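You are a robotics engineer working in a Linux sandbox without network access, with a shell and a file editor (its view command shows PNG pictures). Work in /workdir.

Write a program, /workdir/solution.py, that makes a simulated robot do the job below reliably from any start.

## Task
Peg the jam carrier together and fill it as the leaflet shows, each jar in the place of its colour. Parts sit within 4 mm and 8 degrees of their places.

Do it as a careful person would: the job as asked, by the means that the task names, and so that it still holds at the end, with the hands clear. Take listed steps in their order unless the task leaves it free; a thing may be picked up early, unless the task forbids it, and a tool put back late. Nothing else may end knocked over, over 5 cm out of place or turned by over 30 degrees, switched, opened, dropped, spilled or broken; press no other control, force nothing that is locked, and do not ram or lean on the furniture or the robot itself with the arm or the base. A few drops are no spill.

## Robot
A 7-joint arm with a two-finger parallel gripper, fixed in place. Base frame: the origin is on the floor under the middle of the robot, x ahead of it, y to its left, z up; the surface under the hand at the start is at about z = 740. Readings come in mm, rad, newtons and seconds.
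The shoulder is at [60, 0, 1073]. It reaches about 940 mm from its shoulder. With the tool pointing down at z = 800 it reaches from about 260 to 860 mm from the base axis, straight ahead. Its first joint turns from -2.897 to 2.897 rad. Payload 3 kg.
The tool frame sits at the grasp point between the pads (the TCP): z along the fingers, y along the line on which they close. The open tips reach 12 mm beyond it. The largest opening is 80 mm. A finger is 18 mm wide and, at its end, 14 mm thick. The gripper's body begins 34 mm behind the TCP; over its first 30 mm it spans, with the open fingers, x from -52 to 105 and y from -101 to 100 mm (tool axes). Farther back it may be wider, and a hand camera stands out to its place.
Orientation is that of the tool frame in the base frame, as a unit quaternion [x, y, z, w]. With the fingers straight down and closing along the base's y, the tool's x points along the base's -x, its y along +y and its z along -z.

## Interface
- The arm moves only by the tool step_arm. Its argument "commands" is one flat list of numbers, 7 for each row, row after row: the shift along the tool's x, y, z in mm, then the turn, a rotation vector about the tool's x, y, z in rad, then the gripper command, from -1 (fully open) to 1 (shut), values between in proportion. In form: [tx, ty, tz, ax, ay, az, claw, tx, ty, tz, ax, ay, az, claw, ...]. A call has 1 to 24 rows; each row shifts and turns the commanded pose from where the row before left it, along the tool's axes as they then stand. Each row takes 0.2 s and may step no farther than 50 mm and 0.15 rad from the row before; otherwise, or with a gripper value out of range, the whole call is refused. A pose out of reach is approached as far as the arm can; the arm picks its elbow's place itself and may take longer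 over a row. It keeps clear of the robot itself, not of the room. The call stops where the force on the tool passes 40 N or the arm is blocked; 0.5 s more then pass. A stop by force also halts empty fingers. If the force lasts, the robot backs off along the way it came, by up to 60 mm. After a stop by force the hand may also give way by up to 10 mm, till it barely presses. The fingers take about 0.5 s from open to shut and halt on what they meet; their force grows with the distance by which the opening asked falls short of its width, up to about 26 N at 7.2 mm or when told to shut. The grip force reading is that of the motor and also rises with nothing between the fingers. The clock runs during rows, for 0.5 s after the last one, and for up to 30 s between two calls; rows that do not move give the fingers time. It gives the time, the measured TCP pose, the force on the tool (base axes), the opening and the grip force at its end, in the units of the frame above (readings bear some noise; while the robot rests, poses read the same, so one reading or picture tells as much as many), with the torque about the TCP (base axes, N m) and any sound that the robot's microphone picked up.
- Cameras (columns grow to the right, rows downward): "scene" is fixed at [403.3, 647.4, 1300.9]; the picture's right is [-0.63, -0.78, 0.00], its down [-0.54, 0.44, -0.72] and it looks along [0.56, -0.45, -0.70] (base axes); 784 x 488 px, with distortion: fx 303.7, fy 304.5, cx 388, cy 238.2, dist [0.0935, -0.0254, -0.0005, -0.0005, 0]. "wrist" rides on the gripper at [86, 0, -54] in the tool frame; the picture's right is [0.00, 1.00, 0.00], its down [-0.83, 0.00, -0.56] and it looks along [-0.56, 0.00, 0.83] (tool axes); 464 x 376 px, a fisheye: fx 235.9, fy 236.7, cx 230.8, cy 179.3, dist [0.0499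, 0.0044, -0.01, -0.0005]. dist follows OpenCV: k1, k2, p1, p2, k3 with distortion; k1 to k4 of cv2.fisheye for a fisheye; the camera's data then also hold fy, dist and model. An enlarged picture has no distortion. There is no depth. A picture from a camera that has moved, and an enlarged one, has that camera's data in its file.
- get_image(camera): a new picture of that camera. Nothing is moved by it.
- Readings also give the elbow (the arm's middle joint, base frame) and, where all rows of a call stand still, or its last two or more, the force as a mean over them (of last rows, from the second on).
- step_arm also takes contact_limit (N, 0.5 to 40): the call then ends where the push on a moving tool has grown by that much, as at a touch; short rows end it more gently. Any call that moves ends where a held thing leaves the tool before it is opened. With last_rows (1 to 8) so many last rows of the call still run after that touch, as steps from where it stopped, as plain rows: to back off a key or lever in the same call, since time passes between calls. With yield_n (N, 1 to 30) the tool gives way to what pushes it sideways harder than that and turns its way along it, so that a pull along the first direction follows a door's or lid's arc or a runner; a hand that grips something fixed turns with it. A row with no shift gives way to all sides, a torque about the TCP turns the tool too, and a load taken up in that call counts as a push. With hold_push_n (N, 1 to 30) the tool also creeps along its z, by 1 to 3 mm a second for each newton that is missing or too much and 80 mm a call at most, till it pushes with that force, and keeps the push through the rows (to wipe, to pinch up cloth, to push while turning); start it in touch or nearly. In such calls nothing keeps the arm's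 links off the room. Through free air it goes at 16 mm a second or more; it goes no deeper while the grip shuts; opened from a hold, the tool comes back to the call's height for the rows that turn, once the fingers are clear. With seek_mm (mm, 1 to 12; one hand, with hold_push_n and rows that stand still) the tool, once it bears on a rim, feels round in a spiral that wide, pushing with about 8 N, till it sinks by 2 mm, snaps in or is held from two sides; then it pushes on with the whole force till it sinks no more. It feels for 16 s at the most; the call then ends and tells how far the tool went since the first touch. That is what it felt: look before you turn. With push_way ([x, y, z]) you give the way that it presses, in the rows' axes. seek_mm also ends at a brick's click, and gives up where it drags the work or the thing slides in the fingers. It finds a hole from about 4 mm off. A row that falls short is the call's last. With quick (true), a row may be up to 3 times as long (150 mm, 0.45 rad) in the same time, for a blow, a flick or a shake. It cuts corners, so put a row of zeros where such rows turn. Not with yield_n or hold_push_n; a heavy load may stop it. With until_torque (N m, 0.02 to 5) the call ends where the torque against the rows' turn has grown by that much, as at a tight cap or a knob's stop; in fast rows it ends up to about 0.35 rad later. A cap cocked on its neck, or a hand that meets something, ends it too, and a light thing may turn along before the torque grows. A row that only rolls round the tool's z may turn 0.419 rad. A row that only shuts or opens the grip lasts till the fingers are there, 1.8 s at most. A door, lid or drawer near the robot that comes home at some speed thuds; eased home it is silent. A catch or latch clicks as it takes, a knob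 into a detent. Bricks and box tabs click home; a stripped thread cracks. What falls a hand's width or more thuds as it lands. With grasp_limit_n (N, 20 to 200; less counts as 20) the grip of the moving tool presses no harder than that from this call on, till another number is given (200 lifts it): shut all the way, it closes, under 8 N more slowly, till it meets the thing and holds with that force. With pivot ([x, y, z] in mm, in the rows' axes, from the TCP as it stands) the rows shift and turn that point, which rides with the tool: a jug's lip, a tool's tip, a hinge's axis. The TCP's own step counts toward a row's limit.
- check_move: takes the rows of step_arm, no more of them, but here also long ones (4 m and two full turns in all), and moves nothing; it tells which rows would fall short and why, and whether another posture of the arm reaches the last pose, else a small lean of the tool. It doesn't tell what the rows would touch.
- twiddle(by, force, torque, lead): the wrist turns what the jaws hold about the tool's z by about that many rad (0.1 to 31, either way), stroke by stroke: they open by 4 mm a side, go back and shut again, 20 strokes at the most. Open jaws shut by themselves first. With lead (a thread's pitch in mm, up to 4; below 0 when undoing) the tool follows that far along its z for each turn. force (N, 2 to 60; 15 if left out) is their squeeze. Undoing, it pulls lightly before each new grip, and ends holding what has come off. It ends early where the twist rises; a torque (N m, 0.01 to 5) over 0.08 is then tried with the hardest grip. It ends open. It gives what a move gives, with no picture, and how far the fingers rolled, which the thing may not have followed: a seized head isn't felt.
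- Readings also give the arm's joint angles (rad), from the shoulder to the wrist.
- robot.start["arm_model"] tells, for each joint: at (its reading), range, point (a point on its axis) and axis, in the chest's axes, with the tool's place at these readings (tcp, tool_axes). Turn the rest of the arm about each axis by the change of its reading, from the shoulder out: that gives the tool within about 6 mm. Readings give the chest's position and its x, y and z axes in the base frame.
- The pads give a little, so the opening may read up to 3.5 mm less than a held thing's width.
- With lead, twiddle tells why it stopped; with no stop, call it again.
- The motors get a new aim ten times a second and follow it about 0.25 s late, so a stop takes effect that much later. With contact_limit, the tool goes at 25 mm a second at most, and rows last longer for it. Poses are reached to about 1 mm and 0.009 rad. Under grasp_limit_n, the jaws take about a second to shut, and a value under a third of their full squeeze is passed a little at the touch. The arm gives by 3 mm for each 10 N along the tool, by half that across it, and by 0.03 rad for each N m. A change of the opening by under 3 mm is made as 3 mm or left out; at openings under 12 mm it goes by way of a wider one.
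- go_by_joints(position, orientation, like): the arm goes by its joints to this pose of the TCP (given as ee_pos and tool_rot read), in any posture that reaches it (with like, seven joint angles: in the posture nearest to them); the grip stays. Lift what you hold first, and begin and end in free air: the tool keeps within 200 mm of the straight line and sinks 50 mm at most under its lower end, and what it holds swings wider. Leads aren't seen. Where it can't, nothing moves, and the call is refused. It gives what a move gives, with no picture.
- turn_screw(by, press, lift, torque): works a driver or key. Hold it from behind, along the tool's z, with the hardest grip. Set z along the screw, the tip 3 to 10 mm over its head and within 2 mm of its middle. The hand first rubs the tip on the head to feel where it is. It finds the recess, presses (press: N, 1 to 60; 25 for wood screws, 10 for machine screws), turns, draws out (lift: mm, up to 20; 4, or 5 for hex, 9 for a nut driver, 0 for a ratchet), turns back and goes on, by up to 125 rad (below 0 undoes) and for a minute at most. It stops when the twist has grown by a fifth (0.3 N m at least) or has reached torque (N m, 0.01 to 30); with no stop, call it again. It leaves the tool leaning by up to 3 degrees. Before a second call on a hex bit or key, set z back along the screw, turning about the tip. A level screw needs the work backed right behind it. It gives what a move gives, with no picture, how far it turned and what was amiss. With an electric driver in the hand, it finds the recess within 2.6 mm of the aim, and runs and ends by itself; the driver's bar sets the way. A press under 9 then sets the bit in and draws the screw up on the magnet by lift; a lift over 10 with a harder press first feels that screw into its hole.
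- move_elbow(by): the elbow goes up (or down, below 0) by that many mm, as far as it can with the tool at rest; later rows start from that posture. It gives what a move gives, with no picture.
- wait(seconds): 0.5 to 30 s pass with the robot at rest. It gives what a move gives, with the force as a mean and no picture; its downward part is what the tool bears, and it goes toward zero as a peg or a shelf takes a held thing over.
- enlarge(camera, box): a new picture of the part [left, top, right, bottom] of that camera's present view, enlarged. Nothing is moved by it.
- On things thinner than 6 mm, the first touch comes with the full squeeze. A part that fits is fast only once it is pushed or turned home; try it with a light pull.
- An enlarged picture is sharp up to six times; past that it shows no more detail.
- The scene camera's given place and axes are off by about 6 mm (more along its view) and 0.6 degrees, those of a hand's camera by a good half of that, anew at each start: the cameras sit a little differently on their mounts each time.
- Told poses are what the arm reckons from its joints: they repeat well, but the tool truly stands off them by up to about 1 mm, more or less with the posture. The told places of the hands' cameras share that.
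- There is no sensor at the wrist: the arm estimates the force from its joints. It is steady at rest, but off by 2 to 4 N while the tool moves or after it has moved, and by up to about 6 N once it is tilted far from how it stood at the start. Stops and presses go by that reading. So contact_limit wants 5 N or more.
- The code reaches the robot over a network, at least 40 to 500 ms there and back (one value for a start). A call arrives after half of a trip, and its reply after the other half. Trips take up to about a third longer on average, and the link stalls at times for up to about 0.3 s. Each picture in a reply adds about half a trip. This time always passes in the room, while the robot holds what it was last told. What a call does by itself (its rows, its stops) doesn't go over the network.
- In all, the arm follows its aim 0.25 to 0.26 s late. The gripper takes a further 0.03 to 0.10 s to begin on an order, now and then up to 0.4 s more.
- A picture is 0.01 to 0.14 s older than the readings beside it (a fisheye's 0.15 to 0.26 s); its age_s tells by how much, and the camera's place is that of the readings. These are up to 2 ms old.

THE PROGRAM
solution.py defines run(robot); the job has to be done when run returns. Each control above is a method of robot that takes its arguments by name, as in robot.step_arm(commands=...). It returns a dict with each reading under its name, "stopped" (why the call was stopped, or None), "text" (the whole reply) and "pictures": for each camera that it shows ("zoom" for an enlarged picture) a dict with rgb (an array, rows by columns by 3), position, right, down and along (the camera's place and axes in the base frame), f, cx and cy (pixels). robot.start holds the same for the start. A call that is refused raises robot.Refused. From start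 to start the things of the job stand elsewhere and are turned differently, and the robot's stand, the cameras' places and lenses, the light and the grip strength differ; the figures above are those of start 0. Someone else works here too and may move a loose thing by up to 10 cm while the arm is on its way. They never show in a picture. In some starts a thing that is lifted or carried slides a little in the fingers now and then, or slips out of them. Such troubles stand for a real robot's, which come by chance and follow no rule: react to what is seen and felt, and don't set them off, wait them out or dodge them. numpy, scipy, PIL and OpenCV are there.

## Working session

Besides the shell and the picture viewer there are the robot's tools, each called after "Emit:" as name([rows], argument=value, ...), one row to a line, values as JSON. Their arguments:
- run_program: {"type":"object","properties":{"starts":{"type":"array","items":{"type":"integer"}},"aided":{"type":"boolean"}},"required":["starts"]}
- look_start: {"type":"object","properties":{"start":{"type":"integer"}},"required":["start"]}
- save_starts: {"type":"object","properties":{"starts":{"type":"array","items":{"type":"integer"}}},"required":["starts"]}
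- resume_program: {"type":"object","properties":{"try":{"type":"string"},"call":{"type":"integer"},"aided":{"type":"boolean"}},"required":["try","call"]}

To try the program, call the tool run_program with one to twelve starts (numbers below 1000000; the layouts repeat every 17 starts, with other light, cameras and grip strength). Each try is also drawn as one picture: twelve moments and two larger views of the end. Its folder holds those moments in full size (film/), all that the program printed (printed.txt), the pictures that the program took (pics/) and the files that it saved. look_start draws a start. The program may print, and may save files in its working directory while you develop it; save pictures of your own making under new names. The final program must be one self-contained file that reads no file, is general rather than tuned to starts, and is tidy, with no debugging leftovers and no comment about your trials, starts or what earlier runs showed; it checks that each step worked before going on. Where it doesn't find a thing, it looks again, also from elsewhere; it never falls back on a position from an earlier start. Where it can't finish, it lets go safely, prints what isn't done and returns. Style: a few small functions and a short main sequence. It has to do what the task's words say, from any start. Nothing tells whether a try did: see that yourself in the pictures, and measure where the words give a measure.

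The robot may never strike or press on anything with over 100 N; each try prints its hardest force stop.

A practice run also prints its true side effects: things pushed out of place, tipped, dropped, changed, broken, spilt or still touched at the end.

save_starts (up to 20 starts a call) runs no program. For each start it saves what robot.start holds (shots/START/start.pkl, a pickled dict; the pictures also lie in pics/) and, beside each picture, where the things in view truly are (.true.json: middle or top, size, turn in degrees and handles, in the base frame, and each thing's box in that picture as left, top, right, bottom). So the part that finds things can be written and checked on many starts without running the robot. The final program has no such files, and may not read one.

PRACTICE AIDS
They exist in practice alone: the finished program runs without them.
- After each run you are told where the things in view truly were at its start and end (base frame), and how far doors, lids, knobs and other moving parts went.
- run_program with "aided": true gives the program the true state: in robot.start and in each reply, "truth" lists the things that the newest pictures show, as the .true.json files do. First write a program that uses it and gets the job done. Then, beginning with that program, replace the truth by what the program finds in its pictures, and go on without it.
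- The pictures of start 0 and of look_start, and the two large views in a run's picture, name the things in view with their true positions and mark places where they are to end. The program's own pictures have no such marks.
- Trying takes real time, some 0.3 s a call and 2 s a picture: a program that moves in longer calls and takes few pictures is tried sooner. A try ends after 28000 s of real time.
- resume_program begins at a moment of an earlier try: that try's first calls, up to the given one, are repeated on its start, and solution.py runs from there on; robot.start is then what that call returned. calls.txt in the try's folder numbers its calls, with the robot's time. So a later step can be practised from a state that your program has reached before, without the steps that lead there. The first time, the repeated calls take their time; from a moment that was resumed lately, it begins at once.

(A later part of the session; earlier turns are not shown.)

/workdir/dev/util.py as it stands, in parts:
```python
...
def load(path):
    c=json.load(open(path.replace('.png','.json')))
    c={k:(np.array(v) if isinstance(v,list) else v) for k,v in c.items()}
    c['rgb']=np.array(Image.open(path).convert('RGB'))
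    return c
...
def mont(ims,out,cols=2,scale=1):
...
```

```bash
cd /workdir/dev; cat p1_geom.py p2_view.py
```

```text
"""Pegs the jam carrier together and fills it, in the order of the leaflet.

Parts are found and measured by fitting their edges in pictures of the wrist camera.
Lengths are in mm, angles in rad; a pose is a 4 x 4 matrix in the base frame.
"""
from itertools import product

import cv2
import numpy as np
from scipy.ndimage import gaussian_filter1d
from scipy.spatial import ConvexHull
from scipy.spatial.transform import Rotation

TABLE = 740.0
X, Y, Z = np.eye(3)
rad = np.radians
inv = np.linalg.inv
norm = np.linalg.norm


# ---------------------------------------------------------------- poses

def pose(place=(0, 0, 0), axes=np.eye(3)):
    matrix = np.eye(4)
    matrix[:3, :3], matrix[:3, 3] = axes, place
    return matrix


def shift(x=0.0, y=0.0, z=0.0):
    return pose((x, y, z))


def turn(vector):
    return pose(axes=Rotation.from_rotvec(vector).as_matrix())


def on_table(x, y, yaw=0.0):
    return shift(x, y, TABLE) @ turn(Z * yaw)


def apply(matrix, points):
    return np.asarray(points, float) @ matrix[:3, :3].T + matrix[:3, 3]


def unit(vectors):
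    return vectors / (norm(vectors, axis=-1, keepdims=True) + 1e-12)


def rotvec(matrix):
    return Rotation.from_matrix(matrix[:3, :3]).as_rotvec()


def wrap(angle):
    return (angle + np.pi) % (2 * np.pi) - np.pi


def bearing(vector):
    return np.arctan2(vector[1], vector[0])


def heading(angle):
    return np.array([np.cos(angle), np.sin(angle), 0.0])


def blend(a, b, share):
    """The pose that lies that share of the way from a to b."""
    axes = (a @ turn(rotvec(inv(a) @ b) * share))[:3, :3]
    return pose(a[:3, 3] + (b - a)[:3, 3] * share, axes)


# ---------------------------------------------------------------- shapes

def loft(axis, start, first, end, second):
    """A convex piece between two rectangles (low, high, low, high) that lie across an axis."""
    return np.array([np.insert([rect[i], rect[j]], axis, level)
                     for level, rect in ((start, np.float64(first)), (end, np.float64(second)))
                     for i, j in ((0, 2), (1, 2), (1, 3), (0, 3))])


def box(x0, x1, y0, y1, z0, z1):
    return loft(2, z0, (x0, x1, y0, y1), z1, (x0, x1, y0, y1))


def mirrored(pieces, axis):
    return pieces + [piece * (1 - 2 * np.eye(3)[axis]) for piece in pieces]


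def tongue(start, y, half, z):
    """A chamfered tenon with a peg hole, as on the trough and at the ends of the handle."""
    low, high, top = y - half, y + half, z + 12
    return [box(start, 114.5, low, high, z, top), box(130.5, 142.5, low, high, z, top),
            box(114.5, 130.5, low, y - 4.5, z, top), box(114.5, 130.5, y + 4.5, high, z, top),
            loft(0, 142.5, (low, high, z, top), 146, (low + 2, high - 2, z + 1.8, top - 1.8))]


class Shape:
    """A union of convex pieces, with points along its edges and over its faces."""
    EDGES = ((0, 1), (1, 2), (2, 3), (3, 0), (4, 5), (5, 6), (6, 7), (7, 4),
             (0, 4), (1, 5), (2, 6), (3, 7))
    FACES = np.array([(0, 1, 2, 3), (4, 5, 6, 7), (0, 1, 5, 4), (1, 2, 6, 5), (2, 3, 7, 6), (3, 0, 4, 7)])

    def __init__(self, pieces, step=3.0, mesh=5.0):
        self.pieces = np.array(pieces)
        self.corners = self.pieces.reshape(-1, 3)
        self.middle = (self.corners.min(0) + self.corners.max(0)) / 2
        self.radius = norm(self.corners - self.middle, axis=1).max()
        faces = self.pieces[:, self.FACES]
        normals = unit(np.cross(faces[:, :, 2] - faces[:, :, 0], faces[:, :, 3] - faces[:, :, 1]))
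        outward = faces.mean(2) - self.pieces.mean(1)[:, None]
        self.normals = normals * np.sign((normals * outward).sum(-1))[..., None]
        self.offsets = (self.normals * faces.mean(2)).sum(-1)
        self.points, self.tangents = self.edge_points(step)
        self.skin = np.concatenate([self.face_points(face, mesh) for face in faces.reshape(-1, 4, 3)])
        self.skin = self.skin[np.unique(np.round(self.skin / (0.6 * mesh)), axis=0, return_index=True)[1]]

    def edge_points(self, step):
        points, tangents = [], []
        for piece, (i, j) in product(self.pieces, self.EDGES):
            length = norm(piece[j] - piece[i])
            count = int(min(length, 20 + length / 3) / step + 0.4)
            points += [piece[i] + (piece[j] - piece[i]) * (k + 0.5) / count for k in range(count)]
            tangents += [unit(piece[j] - piece[i])] * count
        points, tangents = np.array(points), np.array(tangents)
        across = unit(np.cross(tangents, (0.31, 0.57, 0.76)))
        angles = (np.arange(24)[:, None, None] + 0.37) * np.pi / 12
        ring = points + 0.2 * (across * np.cos(angles) + np.cross(tangents, across) * np.sin(angles))
        solid = (self.depth(ring) < 0).sum(0)
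        real = (solid != 12) & (solid < 23)
        return points[real], tangents[real]

    @staticmethod
    def face_points(face, mesh):
        a, b, c, d = face
        u = np.linspace(0, 1, int(norm(b - a) / mesh) + 2)[:, None, None]
        v = np.linspace(0, 1, int(norm(d - a) / mesh) + 2)[None, :, None]
        return ((a + (b - a) * u) * (1 - v) + (d + (c - d) * u) * v).reshape(-1, 3)

    def heights(self, points):
        flat = points @ self.normals.reshape(-1, 3).T
        return flat.reshape(points.shape[:-1] + self.offsets.shape) - self.offsets

    def depth(self, points):
        """How far, at least, points lie outside the shape; below zero inside."""
        return self.heights(points).max(-1).min(-1)

    def hides(self, points, eye):
        """Whether the shape lies between each point and the eye."""
        near = self.heights(points) + 0.05
        slope = self.heights(eye) + 0.05 - near
        cut = -near / np.where(abs(slope) < 1e-9, 1e-9, slope)
        enter = np.where(slope <= -1e-9, cut, 0).max(-1)
        leave = np.where(slope > -1e-9, cut, 1).min(-1)
        return (np.maximum(enter, 0) < np.minimum(leave, 1)).any(-1)


def trough_shape():
    quarter = tongue(102, 45, 13, 12) + [box(38.6, 102, 67, 71, 24, 60)]
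    side = mirrored(quarter, 0) + [box(-102, 102, 71, 77, 0, 60), box(-31.4, 31.4, 67, 71, 24, 60)]
    return Shape(mirrored(side, 1) + [box(-102, 102, -71, 71, 12, 24)])


def board_shape():
    strips = [(-77, 77, 0, 11.4), (-31.4, 31.4, 11.4, 24.6), (58.6, 77, 11.4, 24.6), (-77, -58.6, 11.4, 24.6),
              (-77, 77, 24.6, 60), (-21, 21, 100, 131.4), (11.6, 21, 131.4, 144.6),
              (-21, -11.6, 131.4, 144.6), (-21, 21, 144.6, 162)]
    return Shape([box(-6, 6, *strip) for strip in strips] + [loft(2, 60, (-6, 6, -40, 40), 100, (-6, 6, -21, 21))])


def jar_shape():
    slabs = [apply(turn(Z * k * np.pi / 4), box(-25.4, 25.4, -10.5, 10.5, 0, 65.8)) for k in range(4)]
    shape = Shape(slabs)
    rim = np.array([heading(angle) for angle in np.arange(48) * np.pi / 24])
    shape.points, shape.tangents = rim * 25 + 66 * Z, np.cross(Z, rim)
    return shape


TROUGH = trough_shape()
BOARD = board_shape()
JAR = jar_shape()
HANDLE = Shape(mirrored(tongue(0, 0, 11, 0), 0), 2.0)
SHORT = Shape(mirrored([box(-3, 3, 3.5, 70.4, 18, 36)], 1) + [box(-3, 3, -70.4, 70.4, 0, 18)], 2.0)
LONG = Shape(mirrored([box(-3, 3, 38.5, 101, 0, 18)], 1)
             + [box(-3, 3, -31.5, 31.5, 0, 18), box(-3, 3, -101, 101, 18, 36)], 2.0)
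PEG = Shape([box(-7, 7, -7, 7, 22, 53), box(-7.5, 7.5, -4, 4, 6, 22),
             loft(2, 0, (-5, 5, -2.2, 2.2), 6, (-7.5, 7.5, -4, 4))], 1.5, 4.0)
RACK = Shape([box(-191, 21, -111, 111, 0, 15)], 4.0, 10.0)
BLOCK = Shape([box(-50, 50, -70, 70, 0, 30)], 4.0, 10.0)
PALM = Shape([box(-21, 21, -101, 101, -105, -34)], 20.0, 20.0)
HAND = Shape([*PALM.pieces, box(-32, 32, -32, 32, -110, -84),
              box(-52, -20, -18, 18, -85, -43), box(73, 112, -16, 16, -86, -46),
              loft(0, 30, (-7, 7, -106, -90), 85, (-7, 7, -84, -68)),
              box(-46, 46, -46, 90, -135, -105), box(-56, 56, -56, 56, -290, -135)], 20.0, 20.0)
FINGER = Shape([box(-9, 9, 0, 14, -10, 11), loft(2, -10, (-10, 10, 3, 16), -22, (-10.5, 10.5, 12, 27)),
                box(-10.5, 10.5, 12, 27, -34, -22)], 3.0, 20.0)


class Thing:
    def __init__(self, name, shape, place):
        self.name, self.shape, self.pose = name, shape, place
        self.seat = None
        self.lost = False

    @property
    def middle(self):
        return apply(self.pose, self.shape.middle)


def hand_parts(tool, opening):
    """The shapes and poses of the gripper's body and fingers."""
    return [(HAND, tool)] + [(FINGER, tool @ turn(Z * side) @ shift(y=opening / 2)) for side in (0, np.pi)]


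# ---------------------------------------------------------------- pictures

class View:
    """An enlarged wrist picture, with the tool's pose at the time."""

    def __init__(self, picture, tool, opening, mount):
        self.rgb = picture["rgb"]
        self.tones = np.sqrt(self.rgb.astype(np.float32) * 255)
        self.f, self.centre = picture["f"], np.array([picture["cx"], picture["cy"]])
        self.size = np.array(self.rgb.shape[1::-1])
        self.told, self.mount = told_pose(picture), mount
        self.tool, self.hand = tool, [(PALM, tool)] + hand_parts(tool, opening)[1:]
        self.maps = {}

    @property
    def camera(self):
        return self.told @ self.mount.pose

    def project(self, points):
        local = apply(inv(self.camera), points)
        return self.centre + self.f * local[..., :2] / np.maximum(local[..., 2:], 1)

    def rays(self, pixels):
        flat = (np.asarray(pixels, float) - self.centre) / self.f
        return unit(np.insert(flat, 2, 1, axis=-1) @ self.camera[:3, :3].T)

    def at_height(self, pixels, height):
        rays, eye = self.rays(pixels), self.camera[:3, 3]
        return eye + rays * (TABLE + height - eye[2]) / np.minimum(rays[..., 2:], -0.05)

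    def pixel_mm(self, point):
        return apply(inv(self.camera), point)[2] / self.f

    def shows(self, points, blockers=(), border=4):
        """Which of the points lie in the picture with nothing known in front of them."""
        pixels, eye = self.project(points), self.camera[:3, 3]
        free = ((pixels > border) & (pixels < self.size - 1 - border)).all(-1)
        for shape, place in list(blockers) + self.hand:
            to_middle, ways = apply(place, shape.middle) - eye, unit(points - eye)
            near = free & (norm(np.cross(ways, to_middle), axis=1) < shape.radius)
            if near.any():
                free[near] = ~shape.hides(apply(inv(place), points[near]), apply(inv(place), eye))
        return free

    def outline(self, shape, place, blockers=()):
        """The visible edge points of a shape, their pixels and the normals there."""
        points = apply(place, shape.points)
        seen = self.shows(points, [(shape, place), *blockers]) & (points[:, 2] > TABLE - 3)
        points, pixels = points[seen], self.project(points[seen])
        along = self.project(points + 0.1 * shape.tangents[seen] @ place[:3, :3].T) - pixels
        return points, pixels, unit(along)[:, ::-1] * (1, -1)

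    def sample(self, image, pixels):
        grid = np.float32(pixels).reshape(len(pixels), -1, 2)
        values = cv2.remap(image, grid, None, cv2.INTER_LINEAR, borderMode=cv2.BORDER_REPLICATE)
        return values.reshape(pixels.shape[:-1] + image.shape[2:])

    def edge_maps(self, blur):
        """For eight directions, how edge-like each pixel is across that direction (0 to 1)."""
        if blur not in self.maps:
            smooth = cv2.GaussianBlur(self.tones, (0, 0), 0.9)
            gx, gy = cv2.Sobel(smooth, -1, 1, 0) / 8, cv2.Sobel(smooth, -1, 0, 1) / 8
            maps = []
            for c, s, _ in map(heading, np.arange(8) * np.pi / 8):
                level = np.maximum(0, norm(gx * c + gy * s, axis=-1) - 1.5 * norm(gy * c - gx * s, axis=-1)) ** 2
                level = cv2.GaussianBlur(level / (level + 12), (0, 0), 0.7)
                maps.append(cv2.dilate(level, np.ones((2 * blur + 1, 2 * blur + 1))))
            self.maps[blur] = np.array(maps)
        return self.maps[blur]

    def nearest_edges(self, pixels, normals, reach):
        """For each pixel: the offset along its normal to the likeliest edge, and that edge's strength."""
        steps = np.arange(-reach - 2, reach + 2.01, 0.5)
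        along = (normals[:, ::-1] * (1, -1))[:, None, None] * np.array([-2, -1, 0, 1, 2])[:, None]
        grid = pixels[:, None, None] + steps[:, None, None] * normals[:, None, None] + along
        profile = self.sample(self.tones, grid).mean(2)
        slope = 2 * norm(gaussian_filter1d(profile, 1.4, axis=1, order=1), axis=-1)
        inner = slope[:, 1:-1]
        peaks = (inner >= slope[:, :-2]) & (inner > slope[:, 2:]) & (abs(steps[1:-1]) <= reach)
        merit = peaks * np.minimum(inner, 20) * np.exp(-0.85 * (steps[1:-1] / reach) ** 2)
        best, rows = merit.argmax(1) + 1, np.arange(len(pixels))
        before, peak, after = (slope[rows, best + k] for k in (-1, 0, 1))
        fine = np.clip(0.25 * (before - after) / np.minimum(before - 2 * peak + after, -1e-6), -0.5, 0.5)
        return steps[best] + fine, peak * (merit.max(1) > 0)


def told_pose(picture):
    axes = np.column_stack([picture["right"], picture["down"], picture["along"]])
    return pose(picture["position"], Rotation.from_matrix(axes).as_matrix())


def edge_planes(view, shape, place, blockers, reach, offset=0.0):
    """Pairs visible edge points with planes through the camera and the picture's edges."""
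    points, pixels, normals = view.outline(shape, place, blockers)
    if len(points) < 4:
        return np.zeros((0, 3)), np.zeros((0, 3)), np.zeros(0), np.zeros(0)
    scale = view.pixel_mm(points.mean(0))
    steps, strength = view.nearest_edges(pixels + offset, normals, max(1.5, reach / scale))
    found = pixels + offset + normals * steps[:, None]
    planes = unit(np.cross(view.rays(found), view.rays(found + normals[:, ::-1] * (1, -1))))
    misses = ((points - view.camera[:3, 3]) * planes).sum(1)
    return points, planes, misses, np.clip((strength - 2) / 6, 0, 1)


def levers(points, planes, frame):
    """How the misses change as the points shift along, and turn about, the axes of a frame."""
    axes = frame[:3, :3]
    return np.hstack([planes @ axes, np.cross(points - frame[:3, 3], planes) @ axes])


def robust_step(jacobian, misses, weights, scale, spread, so_far):
    """A least-squares step that ignores outliers and keeps the total within a prior spread."""
    prior, step = (1.0 / np.asarray(spread, float)) ** 2, np.zeros(len(spread))
    for widen in (4, 2, 1, 1, 1):
        trust = weights / (1 + ((misses + jacobian @ step) / (scale * widen)) ** 2)
        weighted = jacobian.T * trust
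        step = -np.linalg.solve(weighted @ jacobian + np.diag(prior), weighted @ misses + prior * so_far)
    return step


def nudge(step):
    return shift(*step[:3]) @ turn(step[3:6])


STANDING = (20, 20, 1e-3, 1e-5, 1e-5, 0.3)


def fit(shape, place, views, blockers=(), spread=STANDING, frame=None, reaches=(3, 2, 1.2, 0.8)):
    """Refines a pose; the spread tells how freely it may move in the frame's axes.

    Returns the pose and the share of its visible edges that the pictures bear out.
    """
    frame = pose(place[:3, 3]) if frame is None else frame
    start, total = place, np.zeros(6)
    for reach in reaches:
        points, planes, misses, weights = map(np.concatenate, zip(
            *[edge_planes(view, shape, place, blockers, reach) for view in views]))
        if len(points) < 12:
            return start, 0.0
        jacobian = levers(points, planes, frame)
        step = robust_step(jacobian, misses, weights, reach / 4, spread, total)
        total += step
        place = frame @ nudge(total) @ inv(frame) @ start
    tolerance = max(0.5, 0.8 * views[0].pixel_mm(place[:3, 3]))
    return place, np.mean(weights * (abs(misses + jacobian @ step) < tolerance))


def search(shape, guesses, views, radius, step, blockers=(), most=250):
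    """Slides each guessed pose over the table; returns the best score and pose of each, best first."""
    line = np.arange(-(radius // step), radius // step + 1) * step
    moves = np.array([(x, y, 0) for x in line for y in line if np.hypot(x, y) <= radius], float)
    results = []
    for guess in guesses:
        scores, count = np.zeros(len(moves)), 0
        for view in views:
            points, _, normals = view.outline(shape, guess, blockers)
            if len(points) < 8:
                continue
            thin = slice(None, None, len(points) // most + 1)
            maps = view.edge_maps(int(np.clip(step / view.pixel_mm(points.mean(0)) / 2 + 0.3, 0, 8)))
            pixels = np.clip(view.project(points[thin] + moves[:, None]) + 0.5, 0, view.size - 1).astype(int)
            sector = np.round(bearing(normals[thin].T) * 8 / np.pi).astype(int) % 8
            scores += maps[sector, pixels[..., 1], pixels[..., 0]].sum(1)
            count += len(sector)
        results.append((scores.max() / (count + 10), shift(*moves[scores.argmax()]) @ guess))
    return sorted(results, key=lambda result: -result[0])


def yawed(place, angles):
    """The pose turned on the spot about the vertical, by each of the angles."""
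    spot = pose(place[:3, 3])
    return [spot @ turn(Z * angle) @ inv(spot) @ place for angle in angles]


def calibrate(mount, shape, place, views):
    """Finds how the wrist camera truly sits, from pictures of one standing shape; returns that shape's pose."""
    spread, total, start = (4, 4, 4, 0.008, 0.008, 0.008) + STANDING, np.zeros(12), place
    frame, error = pose(start[:3, 3]), mount.pose
    for slide, reach in ((16, 2), (6, 2), (0, 2), (0, 1.5), (0, 1), (0, 0.8)):
        rows = []
        for view in views:
            offset = 0.0
            if slide:
                rough = search(shape, [place], [view], slide, 1.0)[0][1]
                offset = view.project(apply(rough, shape.middle)) - view.project(apply(place, shape.middle))
            points, planes, misses, weights = edge_planes(view, shape, place, (), reach, offset)
            jacobian = np.hstack([-levers(points, planes, view.camera), levers(points, planes, frame)])
            rows.append((jacobian, misses, weights / 4))
        total += robust_step(*map(np.concatenate, zip(*rows)), reach / (1.5 if slide else 4), spread, total)
        mount.pose, place = error @ nudge(total[:6]), frame @ nudge(total[6:]) @ inv(frame) @ start
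    return place
```

```bash
cd /workdir/dev; cat p3_arm.py p4_cell.py dbg.py
```

```text
# ---------------------------------------------------------------- the arm

DOWN = pose(axes=np.diag([-1.0, 1.0, -1.0]))


class Trouble(Exception):
    """A step did not go as planned."""


def tool_pose(reading):
    return pose(reading["ee_pos"], Rotation.from_quat(reading["tool_rot"]).as_matrix())


def twist_and_lean(tool, near=0.0):
    """Splits the tool's turn from straight down into a twist about the vertical and a lean."""
    axis = np.cross(-Z, tool[:3, 2])
    lean = unit(axis) * np.arctan2(norm(axis), -tool[2, 2])
    twist = bearing((turn(-lean) @ tool @ DOWN)[:3, 0])
    return near + wrap(twist - near), lean


class Kinematics:
    """The arm's joint model, to tell beforehand which poses it reaches well."""

    def __init__(self, start):
        model = start["arm_model"]
        chest = pose(start["chest position"], np.transpose(start["chest axes"]))
        self.at, self.limits = np.array(model["at"]), np.array(model["range"]).T
        self.points, self.axes = apply(chest, model["point"]), unit(np.array(model["axis"]) @ chest[:3, :3].T)
        self.tool, self.shoulder = tool_pose(start), self.points[0]

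    def forward(self, joints):
        """Tool poses for rows of joint angles, with each joint's point and axis."""
        motion, points, axes = np.tile(np.eye(4), (len(joints), 1, 1)), [], []
        for point, axis, angles in zip(self.points, self.axes, (joints - self.at).T):
            points.append(motion[:, :3, :3] @ point + motion[:, :3, 3])
            axes.append(motion[:, :3, :3] @ axis)
            hinge = np.tile(np.eye(4), (len(joints), 1, 1))
            hinge[:, :3, :3] = Rotation.from_rotvec(angles[:, None] * axis).as_matrix()
            hinge[:, :3, 3] = point - hinge[:, :3, :3] @ point
            motion = motion @ hinge
        return motion @ self.tool, np.stack(points, 1), np.stack(axes, 1)

    def solve(self, tools):
        """Elbow-up joint angles for tool poses, and the strain of each: 0 is easy, inf is out of reach."""
        tools = np.array(tools)
        side = bearing((tools[:, :3, 3] - 200 * tools[:, :3, 2] - self.shoulder).T)
        joints = np.tile([0, 0.2, 0, 2.0, 0, 1.0, 0], (len(tools), 1))
        middle = self.limits[:, 6].mean()
        joints[:, 0] = side
        joints[:, 6] = [angle - twist_and_lean(tool, angle - middle)[0] for angle, tool in zip(side, tools)]
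        for _ in range(25):
            reached, points, axes = self.forward(joints)
            error = np.hstack([(tools - reached)[:, :3, 3] / 300, Rotation.from_matrix(
                tools[:, :3, :3] @ reached[:, :3, :3].transpose(0, 2, 1)).as_rotvec()])
            columns = np.concatenate([np.cross(axes, reached[:, None, :3, 3] - points) / 300, axes], -1)
            stiffness = np.diag([1, 1, 30, 1, 1, 1, 1]) * 0.002
            pull = columns @ error[..., None] - (0.004 * joints * np.eye(7)[2])[..., None]
            step = np.linalg.solve(columns @ columns.transpose(0, 2, 1) + stiffness, pull)[..., 0]
            joints = np.clip(joints + np.clip(step, -0.4, 0.4), *self.limits)
        room = np.minimum(joints - self.limits[0], self.limits[1] - joints)
        room[:, 3] = np.minimum(room[:, 3] + 0.06, joints[:, 3] - 0.5)
        strain = (np.clip(1 - room / 0.45, 0, 1) ** 2).sum(1) + 0.1 * joints[:, 4] ** 2
        return joints, np.where((norm(error, axis=1) < 0.006) & (room.min(1) > 0.08), strain, np.inf)


class Arm:
    """Moves the tool along straight lines, keeps track of its aim and takes wrist pictures."""

    def __init__(self, robot):
        self.robot, self.reading = robot, robot.start
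        self.kinematics = Kinematics(robot.start)
        self.aim, self.opening = self.tool, 80.0
        self.lens = robot.start["pictures"]["wrist"]
        self.camera = inv(self.tool) @ told_pose(self.lens)
        self.mount = Thing("camera mount", None, pose())

    @property
    def tool(self):
        return tool_pose(self.reading)

    @property
    def width(self):
        return self.reading["grip_width"]

    @property
    def joints(self):
        return np.array(self.reading["joint angles"])

    def follow(self, poses, pace=30.0, swing=0.12, **options):
        """Runs through poses, at most so many mm and rad a row; returns why it stopped, or None."""
        rows, here, claw = [], self.aim, 1 - self.opening / 40
        for goal in poses:
            count = int(max(norm((goal - here)[:3, 3]) / pace, norm(rotvec(inv(here) @ goal)) / swing)) + 1
            for way in [blend(here, goal, (k + 1) / count) for k in range(count)]:
                step, here = inv(here) @ way, way
                rows.append((way, [*step[:3, 3], *rotvec(step), claw]))
        for first in range(0, len(rows), 24):
            batch = rows[first:first + 24]
            self.reading = self.robot.step_arm(commands=[float(n) for _, row in batch for n in row], **options)
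            self.aim = batch[-1][0]
            if self.reading["stopped"] or norm((self.aim - self.tool)[:3, 3]) > 12:
                self.aim = self.tool
                return self.reading["stopped"] or "it fell short"
        return None

    def go(self, *poses, **options):
        stopped = self.follow(poses, **options)
        if stopped:
            raise Trouble(f"the arm stopped: {stopped}")

    def settle(self, goal, joints):
        """Takes up the planned posture at a pose in free air; this also makes the aim exact."""
        quaternion = Rotation.from_matrix(goal[:3, :3]).as_quat()
        try:
            self.reading = self.robot.go_by_joints(
                position=goal[:3, 3].tolist(), orientation=quaternion.tolist(), like=joints.tolist())
        except self.robot.Refused as refusal:
            raise Trouble(f"a pose was refused: {refusal}")
        self.aim = self.tool if self.reading["stopped"] else goal
        if self.reading["stopped"]:
            raise Trouble(f"the arm stopped: {self.reading['stopped']}")

    def jaws(self, opening, **options):
        self.opening = float(np.clip(opening, 0, 80))
        self.follow([self.aim], **options)
        return self.width

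    def rest(self):
        self.reading = self.robot.wait(seconds=0.5)
        return np.array(self.reading["wrist_force"])

    def picture(self, points, margin=10):
        """An enlarged wrist picture that holds the points, as far as the lens allows."""
        self.rest()
        local = apply(inv(self.tool @ self.camera), points)
        angle = np.arctan2(norm(local[:, :2], axis=1), local[:, 2])[:, None]
        pixels = unit(local[:, :2]) * angle * (1 + self.lens["dist"][0] * angle ** 2) * self.lens["f"]
        low, high = np.clip([pixels.min(0) - margin, pixels.max(0) + margin], -170, 170)
        half = max(*(high - low) / 2, 36)
        middle = np.clip((low + high) / 2, half - 170, 170 - half) + (self.lens["cx"], self.lens["cy"])
        frame = [int(n) for n in (*middle - half, *middle + half)]
        picture = self.robot.enlarge(camera="wrist", box=frame)["pictures"]["zoom"]
        return View(picture, self.tool, self.width, self.mount)


# ---------------------------------------------------------------- moving among the things

def gap(parts, points, far=30.0):
    """The least distance from placed shapes to the points, up to far."""
    least = far
    for shape, place in parts:
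        local = apply(inv(place), points)
        near = local[((local > shape.corners.min(0) - far) & (local < shape.corners.max(0) + far)).all(1)]
        if len(near):
            least = min(least, shape.depth(near).min())
    return least


def lowest(parts):
    return min(apply(place, shape.corners)[:, 2].min() for shape, place in parts) - TABLE


def skin(things):
    return np.concatenate([np.zeros((0, 3))] + [apply(thing.pose, thing.shape.skin) for thing in things])


class Cell:
    """The arm together with what is known of the things on the table."""

    def __init__(self, robot):
        self.arm = Arm(robot)
        self.things = []
        self.held = self.grip = None

    def named(self, name):
        return [thing for thing in self.things if thing.name == name]

    def others(self, *leave_out):
        return [thing for thing in self.things if thing not in leave_out and not thing.lost]

    def blockers(self, view, *leave_out):
        return [(thing.shape, view.tool @ inv(self.grip) if thing is self.held else thing.pose)
                for thing in self.others(*leave_out)]

    def moving_parts(self, tool):
        load = [(self.held.shape, tool @ inv(self.grip))] if self.held else []
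        return hand_parts(tool, self.arm.width) + load

    def travel(self, goal):
        """Goes up, across at the lowest clear height and down to a pose in free air."""
        arm, points = self.arm, skin(self.others(self.held))
        (joints,), _ = arm.kinematics.solve([goal])
        ends = [twist_and_lean(tool, q[0] + q[2] * np.cos(q[1]) - q[6])
                for tool, q in ((arm.aim, arm.joints), (goal, joints))]
        start, way = arm.aim[:3, 3], (goal - arm.aim)[:3, 3]
        count = int(max(norm(way) / 28, abs(ends[1][0] - ends[0][0]) / 0.11, norm(ends[1][1] - ends[0][1]) / 0.08)) + 1
        direct = [shift(*start + way * s) @ turn(ends[0][1] * (1 - s) + ends[1][1] * s)
                  @ turn(Z * (ends[0][0] * (1 - s) + ends[1][0] * s)) @ DOWN for s in np.linspace(0, 1, count + 1)]
        wanted = min(20.0, 4 + 0.15 * norm(way) + 20 * abs(ends[1][0] - ends[0][0]))
        for level in min(start[2], goal[2, 3]) + np.arange(0, 330, 20):
            path = [shift(z=max(0, level - tool[2, 3])) @ tool for tool in direct]
            if all(min(gap(parts, points), lowest(parts)) >= wanted for parts in map(self.moving_parts, path)):
                break
        else:
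            raise Trouble("there is no clear way")
        arm.go(*path, goal, pace=40, swing=0.145)
        arm.settle(goal, joints)

    def look_at(self, point, distance, headings=np.arange(12) * np.pi / 6, slants=(34, 20, 48), prefer=None):
        """Brings the camera to face a point from a clear pose that is easy to reach."""
        arm, points = self.arm, skin(self.others(self.held))
        options = []
        for way, (rank, slant) in product(headings, enumerate(slants)):
            camera = shift(*point) @ turn(Z * way) @ turn(Y * -rad(slant)) @ DOWN @ turn(Z * np.pi / 2)
            options.append((camera @ shift(z=-distance) @ inv(arm.camera), 0.4 * rank))
        joints, strain = arm.kinematics.solve([tool for tool, _ in options])
        costs = strain + [cost for _, cost in options] + 0.15 * norm(joints - arm.joints, axis=1)
        scenery = [(thing.shape, thing.pose) for thing in self.others(self.held, prefer)]
        for k in np.argsort(costs)[:np.isfinite(costs).sum()]:
            tool = options[k][0]
            parts, eye = self.moving_parts(tool), (tool @ arm.camera)[:3, 3]
            hidden = prefer and any(shape.hides(apply(inv(place), [point]), apply(inv(place), eye))[0]
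                                    for shape, place in scenery)
            if not hidden and min(gap(parts, points), lowest(parts)) > 20:
                return self.travel(tool)
        raise Trouble("there is no place to look from")

    def clearance(self, tools, opening, points):
        parts = [part for tool in tools for part in hand_parts(tool, opening)]
        return min(gap(parts, points), lowest(parts) + 4)


# ---- DEV ONLY
import pickle, time, os, sys, traceback
np.set_printoptions(precision=2, suppress=True, linewidth=200)
_n=[0]
def draw(view, items, tag='', blockers=()):
    im=cv2.resize(view.rgb,None,fx=1.5,fy=1.5,interpolation=cv2.INTER_CUBIC)
    for (shape,place),col in zip(items,[(0,255,0),(0,255,255),(255,0,255)]*9):
        for q in view.outline(shape,place,[i for i in items if i[1] is not place])[1]:
            cv2.circle(im,(int((q[0]*1.5+.25)*4),int((q[1]*1.5+.25)*4)),3,col,-1,cv2.LINE_AA,2)
    cv2.putText(im,f'{_n[0]} {tag}',(4,18),0,.6,(255,255,255),2)
    cv2.imwrite(f'dbg_{_n[0]:03d}.jpg',im[...,::-1]); _n[0]+=1
def rel(a,b):
    d=inv(a)@b; return np.r_[d[:3,3],np.degrees(rotvec(d))]
def truth_things(start):
    out=[]
    for t in start['truth']:
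        n=t['name']; x,y,_=t['centre']; P=shift(x,y,t['foot_top_z'][0])@turn(Z*rad(t['yaw']))
        if n=='long divider': P=P@turn(Z*-np.pi/2); out.append(Thing('rack',RACK,shift(z=-5)@P))
        name,shape={'carrier trough':('trough',TROUGH),'end board':('board',BOARD),'short divider':('short',SHORT),'long divider':('long',LONG),'handle bar':('handle',HANDLE),'peg':('peg',PEG)}.get(n,('jar',JAR))
        out.append(Thing(name,shape,P))
    return out
def save_state(cell,tag):
    a=cell.arm
    pickle.dump(dict(things=[(t.name,t.pose,t.seat) for t in cell.things],mount=a.mount.pose,camera=a.camera,aim=a.aim,opening=a.opening),open(f'state_{tag}.pkl','wb'))
    print('STATE',tag,a.reading['clock'])
```

```bash
cd /workdir/dev; cat e1.py e2.py
```

```text
def gripat(point,closing,approach):
    return pose(point,np.column_stack([np.cross(closing,approach),closing,approach]))
def leaning(point,closing,lean,flip):
    # approach straight down, turned about the closing axis by lean
    return gripat(point,closing*flip,turn(closing*lean)[:3,:3]@-Z)
def choose(cell,thing,grips,routes,opening,release):
    arm=cell.arm; pts=skin(cell.others(thing)); best=[]
    opts=[(g,c,r) for g,c in grips for r in routes]
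    _,s=arm.kinematics.solve([t for g,c,r in opts for t in (thing.pose@g,r[0]@g,r[-1]@g)])
    for (g,c,r),st in zip(opts,s.reshape(-1,3).sum(1)):
        if np.isfinite(st):
            a=cell.clearance([shift(z=h)@thing.pose@g for h in (0,20,50)],opening,pts); b=cell.clearance([p@g for p in r]+[shift(z=h)@r[-1]@g for h in (20,50)],release,pts)
            if min(a,b)>0: best.append((st+c+3/(1+a)+3/(1+b),g,r,a,b))
    best.sort(key=lambda b:b[0]); print('choose',thing.name,len(best),[best[0][i] for i in (0,3,4)] if best else None)
    return best[0][1:3] if best else None
def take(cell,thing,g,opening,up=60):
    arm=cell.arm
    arm.jaws(opening); cell.travel(shift(z=up)@thing.pose@g)
    v=arm.picture(apply(thing.pose,thing.shape.corners))
    old=thing.pose
    thing.pose,sc=fit(thing.shape,thing.pose,[v],cell.blockers(v,thing),STANDING if thing.name!='board' else (5,5,.01,.01,.01,.1)); draw(v,[(thing.shape,thing.pose)],'hover'); print(' hover',rel(old,thing.pose),round(sc,2))
    arm.go(shift(z=20)@thing.pose@g); arm.go(thing.pose@g,pace=5,contact_limit=10)
    w=arm.jaws(0); F=arm.rest(); print(' width',w,arm.reading['finger_force'],F)
    cell.held,cell.grip=thing,inv(thing.pose)@arm.tool
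    arm.go(shift(z=20)@arm.aim,pace=5); arm.go(shift(z=30)@arm.aim); print(' lifted',arm.rest(),arm.width)
INHAND=(3,.6,3,.02,.1,.02)
def inhand(cell,v):
    t=cell.held; old=cell.grip
    p,sc=fit(t.shape,v.tool@inv(cell.grip),[v],cell.blockers(v,t),INHAND,v.tool); cell.grip=inv(p)@v.tool; t.pose=p
    print(' inhand',rel(cell.grip,old),round(sc,2),end='')
def both(cell,trough,pts,tag):
    v=cell.arm.picture(pts); old=trough.pose
    if cell.held: inhand(cell,v)
    P,sc=fit(TROUGH,trough.pose,[v],cell.blockers(v,trough),(20,20,.3,.001,.001,.3))
    for t in cell.things:
        if t.seat is not None: t.pose=P@inv(old)@t.pose
    trough.pose=P
    print(' trough',rel(old,P),round(sc,2), 'held in trough',rel(P,cell.held.pose) if cell.held else '')
    draw(v,[(TROUGH,P)]+[(t.shape,t.pose) for t in cell.things if t is cell.held or t.seat is not None],tag)
    return v
def drop(cell,release,seat):
    arm=cell.arm; t=cell.held; t.pose=arm.tool@inv(cell.grip); t.seat=seat; cell.held=None
    arm.jaws(release); arm.go(shift(z=15)@arm.aim,pace=5); arm.go(shift(z=45)@arm.aim)
def check(cell,trough,t,pts):
    v=both(cell,trough,pts,'after')
    t.pose,sc=fit(t.shape,t.pose,[v],cell.blockers(v,t),(2,2,2,.05,.05,.05)); print(' RESULT',t.name,rel(trough.pose,t.pose),round(sc,2))
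def calib(cell,trough):
    arm=cell.arm; views=[]; b=bearing(trough.pose[:3,3])
    for h,d,sl in ((0,380,20),(1.6,330,34),(-1.6,330,34),(0,260,10)):
        cell.look_at(trough.middle,d,[b+h],[sl,sl-10,sl+10]); views.append(arm.picture(apply(trough.pose,TROUGH.corners)))
    old=trough.pose; trough.pose=calibrate(arm.mount,TROUGH,trough.pose,views); print('mount',rel(pose(),arm.mount.pose),rel(old,trough.pose))
def boards(cell,trough):
    arm=cell.arm
    for board,side in zip(sorted(cell.named('board'),key=lambda t:norm(t.middle-trough.middle)),(0,np.pi)):
        grips=[(leaning((0,0,151),Y,0,f),0) for f in (1,-1)]
        end=turn(Z*side); opts=[]
        routes=[[trough.pose@end@shift(x,0,z)@turn(Z*k) for x,z in ((155,40),(155,0),(108,0))] for k in (0,np.pi)]
        for r in routes:
            gs=[(g,c) for g,c in grips if (inv(trough.pose@end)@r[-1]@g)[0,0]<0]
            o=choose(cell,board,gs,[r],62,52)
            if o: opts.append(o)
        g,r=opts[0]; seat=inv(trough.pose)@r[-1]
        take(cell,board,g,62)
        v=arm.picture(apply(arm.tool@inv(cell.grip),BOARD.corners)); inhand(cell,v); draw(v,[(BOARD,board.pose)],'held')
        at=lambda x,z:trough.pose@end@shift(x,0,z)@inv(end)@seat@cell.grip
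        cell.travel(at(47,40))
        pts=apply(trough.pose@end,box(80,160,-77,77,0,60))
        both(cell,trough,pts,'above'); arm.go(at(47,4),pace=10); both(cell,trough,pts,'low')
        arm.go(at(47,.4),at(42,.4),at(30,.4),pace=2); both(cell,trough,pts,'in'); print(arm.reading['wrist_force'])
        arm.go(at(-1.5,.3),pace=3); both(cell,trough,pts,'home'); print(arm.reading['wrist_force'])
        drop(cell,52,seat); check(cell,trough,board,apply(board.pose,BOARD.corners))

def load_state(robot,path):
    d=pickle.load(open(path,'rb')); st=pickle.load(open('/workdir/shots/%s/start.pkl'%path.split('start')[1].split('/')[0],'rb'))
    now=robot.start; robot.start=st; cell=Cell(robot); a=cell.arm; a.reading=robot.wait(seconds=.5)
    a.aim,a.opening,a.mount.pose=d['aim'],d['opening'],d['mount']
    for n,p,seat in d['things']:
        t=Thing(n,globals()[n.upper()],p); t.seat=seat; cell.things.append(t)
    return cell
def peg_grips():
    out=[]
    for deg in (20,30,45):
        a=rad(deg); off=9*np.cos(a)+11*np.sin(a)-7
        for sgn in (1,-1):
            for f in (1,-1):
                g=leaning((sgn*off,0,44),Y,sgn*a,f); out.append((g,(deg-20)/30+(0 if g[2,0]<0 else .5)))
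    return out
def pegs(cell,trough,holes):
    arm=cell.arm
    for x,y,z in holes:
        seats=[shift(x,y,z)@turn(Z*k) for k in (0,np.pi)]
        for peg in sorted([t for t in cell.named('peg') if t.seat is None],key=lambda t:norm(t.middle-apply(trough.pose,(x,y,z)))):
            o=choose(cell,peg,peg_grips(),[[trough.pose@shift(z=30)@s,trough.pose@s] for s in seats],34,24)
            if o: break
        else: print('no peg'); return
        g,r=o; seat=inv(trough.pose)@r[-1]
        take(cell,peg,g,34)
        at=lambda z:trough.pose@shift(z=z)@seat@cell.grip
        cell.travel(shift(*trough.pose[:3,0]*np.sign(x)*6)@at(60))
        pts=lambda:apply(trough.pose,box(x-30,x+30,y-40,y+40,z,z+70))
        both(cell,trough,pts(),'above'); arm.go(at(40),at(25),pace=8); both(cell,trough,pts(),'low')
        print(arm.follow([at(24),at(12)],pace=2,contact_limit=8)); both(cell,trough,pts(),'in'); print(arm.reading['wrist_force'])
        print(arm.follow([at(-3)],pace=2,contact_limit=15)); both(cell,trough,pts(),'home'); print(arm.reading['wrist_force'])
        arm.go(at(0.3)); drop(cell,24,seat); check(cell,trough,peg,pts())
def dividers(cell,trough,jobs):
    arm=cell.arm
    for name,seat0 in jobs:
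        part=[t for t in cell.named(name) if t.seat is None][0]
        if name=='short': grips=[(leaning((0,sg*y,29),X,-sg*rad(d),f),d/60+y/100) for sg in (1,-1) for y,d in ((35,30),(45,15),(52,0)) for f in (1,-1)]
        else: grips=[(leaning((0,y,29),X,0,f),abs(y)/100) for y in (-20,-12,12,20) for f in (1,-1)]
        g,r=choose(cell,part,grips,[[trough.pose@shift(z=40)@s,trough.pose@s] for s in (seat0,seat0@turn(Z*np.pi))],24,16); print(rel(pose(),g))
        seat=inv(trough.pose)@r[-1]
        take(cell,part,g,24)
        at=lambda z:trough.pose@shift(z=z)@seat@cell.grip
        cell.travel(at(70))
        pts=lambda:apply(trough.pose@seat,part.shape.corners*[1,1.1,2])
        both(cell,trough,pts(),'above'); arm.go(at(39),pace=8); both(cell,trough,pts(),'low')
        print(arm.follow([at(38),at(28)],pace=2,contact_limit=5)); both(cell,trough,pts(),'in'); print(arm.reading['wrist_force'])
        print(arm.follow([at(14)],pace=2,contact_limit=5)); both(cell,trough,pts(),'in'); print(arm.reading['wrist_force'])
        print(arm.follow([at(-1)],pace=2,contact_limit=6)); both(cell,trough,pts(),'home'); print(arm.reading['wrist_force'])
        drop(cell,16,seat); check(cell,trough,part,pts())
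def run(robot):
    cell=Cell(robot); cell.things=truth_things(robot.start); trough=cell.named('trough')[0]
    calib(cell,trough); save_state(cell,'cal')
    boards(cell,trough); save_state(cell,'boards')
    pegs(cell,trough,[(x,y,2) for x in (-122.5,122.5) for y in (-45,45)]); save_state(cell,'pegs')
    dividers(cell,trough,[('short',shift(x,0,24)) for x in (-35,35)]);  save_state(cell,'short')
    dividers(cell,trough,[('long',shift(z=24)@turn(Z*np.pi/2))]);  save_state(cell,'long')
```

View /workdir/start0/pics/000_scene.png

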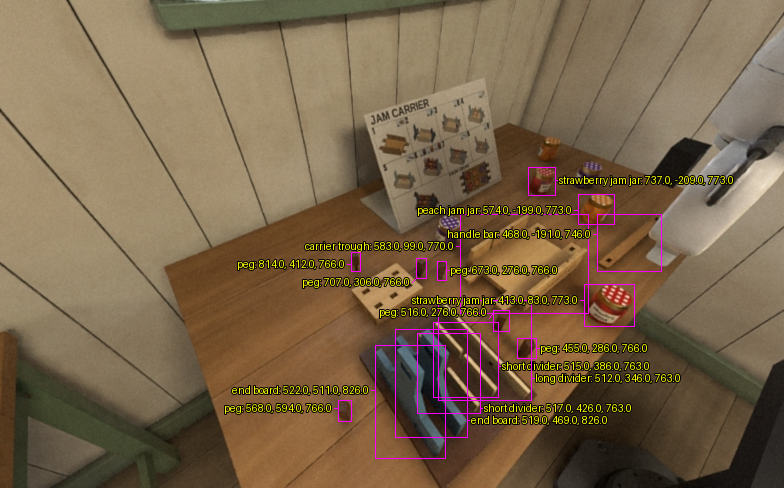

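View /workdir/start0/pics/000_wrist.png

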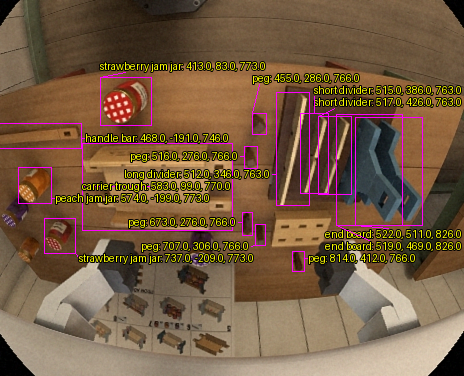

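```bash
cd /workdir; ls runs/011_start0 | head -80; tail -30 runs/011_start0/calls.txt; cat dev/util.py; head -40 layouts.txt
```

```text
calls.txt
dbg_000.jpg
dbg_001.jpg
dbg_002.jpg
dbg_003.jpg
dbg_004.jpg
dbg_005.jpg
dbg_006.jpg
dbg_007.jpg
dbg_008.jpg
dbg_009.jpg
dbg_010.jpg
dbg_011.jpg
dbg_012.jpg
dbg_013.jpg
dbg_014.jpg
dbg_015.jpg
dbg_016.jpg
dbg_017.jpg
dbg_018.jpg
dbg_019.jpg
dbg_020.jpg
dbg_021.jpg
dbg_022.jpg
dbg_023.jpg
dbg_024.jpg
dbg_025.jpg
dbg_026.jpg
dbg_027.jpg
dbg_028.jpg
dbg_029.jpg
dbg_030.jpg
dbg_031.jpg
dbg_032.jpg
dbg_033.jpg
dbg_034.jpg
film
film.png
pics
printed.txt
solution.py
state_boards.pkl
state_cal.pkl
state_long.pkl
state_pegs.pkl
state_short.pkl
155 208.2 s wait
156 208.2 s enlarge
157 209.2 s step_arm
158 210.8 s step_arm
159 211.7 s step_arm
160 212.8 s wait
161 214.3 s step_arm
162 215.3 s step_arm
163 216.3 s wait
164 221.3 s step_arm
165 222.5 s go_by_joints
166 223.6 s wait
167 223.6 s enlarge
168 225.1 s step_arm
169 226.2 s wait
170 226.2 s enlarge
171 228.1 s step_arm
172 229.2 s wait
173 229.2 s enlarge
174 231.4 s step_arm
175 232.4 s wait
176 232.5 s enlarge
177 233.8 s step_arm
178 234.8 s wait
179 234.9 s enlarge
180 236.0 s step_arm
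181 237.3 s step_arm
182 238.3 s step_arm
183 239.3 s wait
184 239.4 s enlarge
import numpy as np, cv2, json, pickle, glob
from PIL import Image
def load(path):
    c=json.load(open(path.replace('.png','.json')))
    c={k:(np.array(v) if isinstance(v,list) else v) for k,v in c.items()}
    c['rgb']=np.array(Image.open(path).convert('RGB'))
    return c
def axes(c):
    M=np.array([c['right'],c['down'],c['along']],float)
    u,_,v=np.linalg.svd(M); return u@v
def proj(c,P):
    q=(np.asarray(P,float)-c['position'])@axes(c).T
    x,y,z=q[...,0],q[...,1],q[...,2]
    m=c.get('model')
    if m=='fisheye':
        r=np.hypot(x,y)+1e-9; t=np.arctan2(r,z); k=c['dist']
        td=t*(1+k[0]*t**2+k[1]*t**4+k[2]*t**6+k[3]*t**8); x,y=x/r*td,y/r*td
    else:
        x,y=x/z,y/z
        if m=='radial':
            k=c['dist']; r2=x*x+y*y; g=1+k[0]*r2+k[1]*r2**2+k[4]*r2**3
            x,y=x*g+2*k[2]*x*y+k[3]*(r2+2*x*x),y*g+k[2]*(r2+2*y*y)+2*k[3]*x*y
    return np.stack([c['f']*x+c['cx'],c.get('fy',c['f'])*y+c['cy']],-1)
def ray(c,uv):
    uv=np.asarray(uv,float).reshape(-1,1,2)
    K=np.array([[c['f'],0,c['cx']],[0,c.get('fy',c['f']),c['cy']],[0,0,1]])
    m=c.get('model')
    if m=='fisheye': n=cv2.fisheye.undistortPoints(uv,K,np.array(c['dist'],float))
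    else: n=cv2.undistortPoints(uv,K,np.array(c['dist'],float) if m else None)
    n=n.reshape(-1,2); d=np.c_[n,np.ones(len(n))]@axes(c)
    return d/np.linalg.norm(d,axis=1)[:,None]
def onz(c,uv,z):
    d=ray(c,uv); return c['position']+d*((z-c['position'][2])/d[:,2])[:,None]
def mont(ims,out,cols=2,scale=1):
    ims=[np.array(Image.open(i).convert('RGB')) if isinstance(i,str) else i for i in ims]
    h=max(i.shape[0] for i in ims); w=max(i.shape[1] for i in ims)
    W=np.zeros((h*((len(ims)+cols-1)//cols),w*cols,3),np.uint8)
    for k,i in enumerate(ims):
        if i.ndim==2: i=np.dstack([i]*3)
        W[h*(k//cols):h*(k//cols)+i.shape[0],w*(k%cols):w*(k%cols)+i.shape[1]]=i
    if scale!=1: W=cv2.resize(W,None,fx=scale,fy=scale,interpolation=cv2.INTER_AREA if scale<1 else cv2.INTER_CUBIC)
    Image.fromarray(W).save(out)
def frame(x,y,z,deg):
    T=np.eye(4); a=np.radians(deg); T[:2,:2]=[[np.cos(a),-np.sin(a)],[np.sin(a),np.cos(a)]]; T[:3,3]=x,y,z; return T
def ortho(c,T,ua,va,ur,vr,w,res=0.25,grid=10):
    us=np.arange(ur[0],ur[1],res); vs=np.arange(vr[1],vr[0],-res)
    U,V=np.meshgrid(us,vs); P=np.full(U.shape+(3,),float(w)); P[...,ua]=U; P[...,va]=V
    uv=proj(c,P@T[:3,:3].T+T[:3,3]).astype(np.float32)
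    im=cv2.remap(c['rgb'],uv[...,0],uv[...,1],cv2.INTER_CUBIC)
    if grid:
        for g in range(-400,400,grid):
            if ur[0]<g<ur[1]:
                x=int(round((g-ur[0])/res)); im[::4,x]=(0,255,255); cv2.putText(im,str(g),(x-8,10),0,0.3,(255,255,255))
            if vr[0]<g<vr[1]:
                y=int(round((vr[1]-g)/res)); im[y,::4]=(0,255,255); cv2.putText(im,str(g),(0,y+3),0,0.3,(255,255,255))
    return im
def tri(obs):
    A=np.zeros((3,3)); b=np.zeros(3)
    for c,uv in obs:
        d=ray(c,uv)[0]; M=np.eye(3)-np.outer(d,d); A+=M; b+=M@c['position']
    return np.linalg.solve(A,b)
== 0 [405.4, 241.2, 1063.5] [0.001, 1.0, 0.0, 0.0] [ 403.3  647.4 1300.9] [ 0.5585 -0.449  -0.6975] 303.7 235.9 [0.0, -0.1, 1072.9]
    carrier trough [583.0, 99.0, 770.0] -91.0 [292.0, 154.0, 60.0]
    end board [519.0, 469.0, 826.0] -93.0 [12.0, 154.0, 162.0]
    end board [522.0, 511.0, 826.0] -93.0 [12.0, 154.0, 162.0]
    handle bar [468.0, -191.0, 746.0] -91.0 [292.0, 22.0, 12.0]
    long divider [512.0, 346.0, 763.0] -3.0 [202.0, 6.0, 36.0]
    peach jam jar [574.0, -199.0, 773.0] -63.0 [55.0, 55.0, 66.0]
    peg [455.0, 286.0, 766.0] 53.0 [15.0, 15.0, 53.0]
    peg [516.0, 276.0, 766.0] -154.0 [15.0, 15.0, 53.0]
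    peg [568.0, 594.0, 766.0] 44.0 [15.0, 15.0, 53.0]
    peg [673.0, 276.0, 766.0] 144.0 [15.0, 15.0, 53.0]
    peg [707.0, 306.0, 766.0] 98.0 [15.0, 15.0, 53.0]
    peg [814.0, 412.0, 766.0] 160.0 [15.0, 15.0, 53.0]
    short divider [515.0, 386.0, 763.0] -93.0 [6.0, 141.0, 36.0]
    short divider [517.0, 426.0, 763.0] -93.0 [6.0, 141.0, 36.0]
    strawberry jam jar [413.0, 83.0, 773.0] -170.0 [55.0, 55.0, 66.0]
    strawberry jam jar [737.0, -209.0, 773.0] -100.0 [55.0, 55.0, 66.0]
== 1 [283.7, 361.8, 1029.4] [0.0, 1.0, 0.0, 0.0] [ 222.7  647.6 1300.4] [ 0.4616 -0.4036 -0.79  ] 345.9 235.9 [-0.0, 0.1, 1072.9]
    carrier trough [699.0, 295.0, 770.0] -39.0 
    end board [268.0, 467.0, 826.0] -41.0 
    end board [300.0, 440.0, 826.0] -41.0 
    handle bar [548.0, 91.0, 746.0] -49.0 
    long divider [393.0, 358.0, 763.0] 49.0 
    peach jam jar [665.0, 85.0, 773.0] -66.0 
    peg [248.0, 545.0, 766.0] 138.0 
    peg [480.0, 366.0, 766.0] -172.0 
    peg [511.0, 629.0, 766.0] -112.0 
    peg [523.0, 461.0, 766.0] -115.0 
    peg [550.0, 594.0, 766.0] -52.0 
    peg [596.0, 491.0, 766.0] 111.0 
    short divider [333.0, 411.0, 763.0] -41.0 
    short divider [363.0, 385.0, 763.0] -41.0 
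    strawberry jam jar [807.0, -119.0, 773.0] -96.0 
    strawberry jam jar [929.0, -156.0, 773.0] -34.0 
== 2 [233.0, 368.6, 1077.6] [-0.001, 1.0, 0.0, 0.0] [ 399.6  648.5 1459.4] [-0.0664 -0.2508 -0.9658] 304.3 235.9 [-0.2, -0.1, 1073.0]
    carrier trough [521.0, 442.0, 770.0] -143.0 
    end board [172.0, 635.0, 826.0] -43.0 
    end board [202.0, 606.0, 826.0] -43.0 
    handle bar [440.0, 235.0, 746.0] -44.0 
    long divider [293.0, 521.0, 763.0] 47.0 
```

```bash
cd /workdir; ls shots/0 shots/0/pics; ls; ls runs/002_start1 runs/003_start0/pics runs/004_start0/pics | head -60; python -c "
import sys; sys.path.insert(0,'dev')
from util import *
import pickle
ims=[pickle.load(open(f'shots/{i}/start.pkl','rb'))['pictures']['scene']['rgb'] for i in range(17)]
mont(ims[:9],'/tmp/a.png',3,0.8); mont(ims[9:],'/tmp/b.png',3,0.8)
"
```

```text
shots/0:
pics
start.pkl

shots/0/pics:
000_scene.json
000_scene.png
000_scene.true.json
000_wrist.json
000_wrist.png
000_wrist.true.json
dev
layouts.txt
m.png
m1.png
m2.png
pics
runs
shots
solution.py
start0
runs/002_start1:
pics

runs/003_start0/pics:
000_scene.json
000_scene.png
000_wrist.json
000_wrist.png
001_zoom.json
001_zoom.png
002_zoom.json
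002_zoom.png
003_zoom.json
003_zoom.png
004_zoom.json
004_zoom.png

runs/004_start0/pics:
000_scene.json
000_scene.png
000_wrist.json
000_wrist.png
001_zoom.json
001_zoom.png
002_zoom.json
002_zoom.png
003_zoom.json
003_zoom.png
004_zoom.json
004_zoom.png
```

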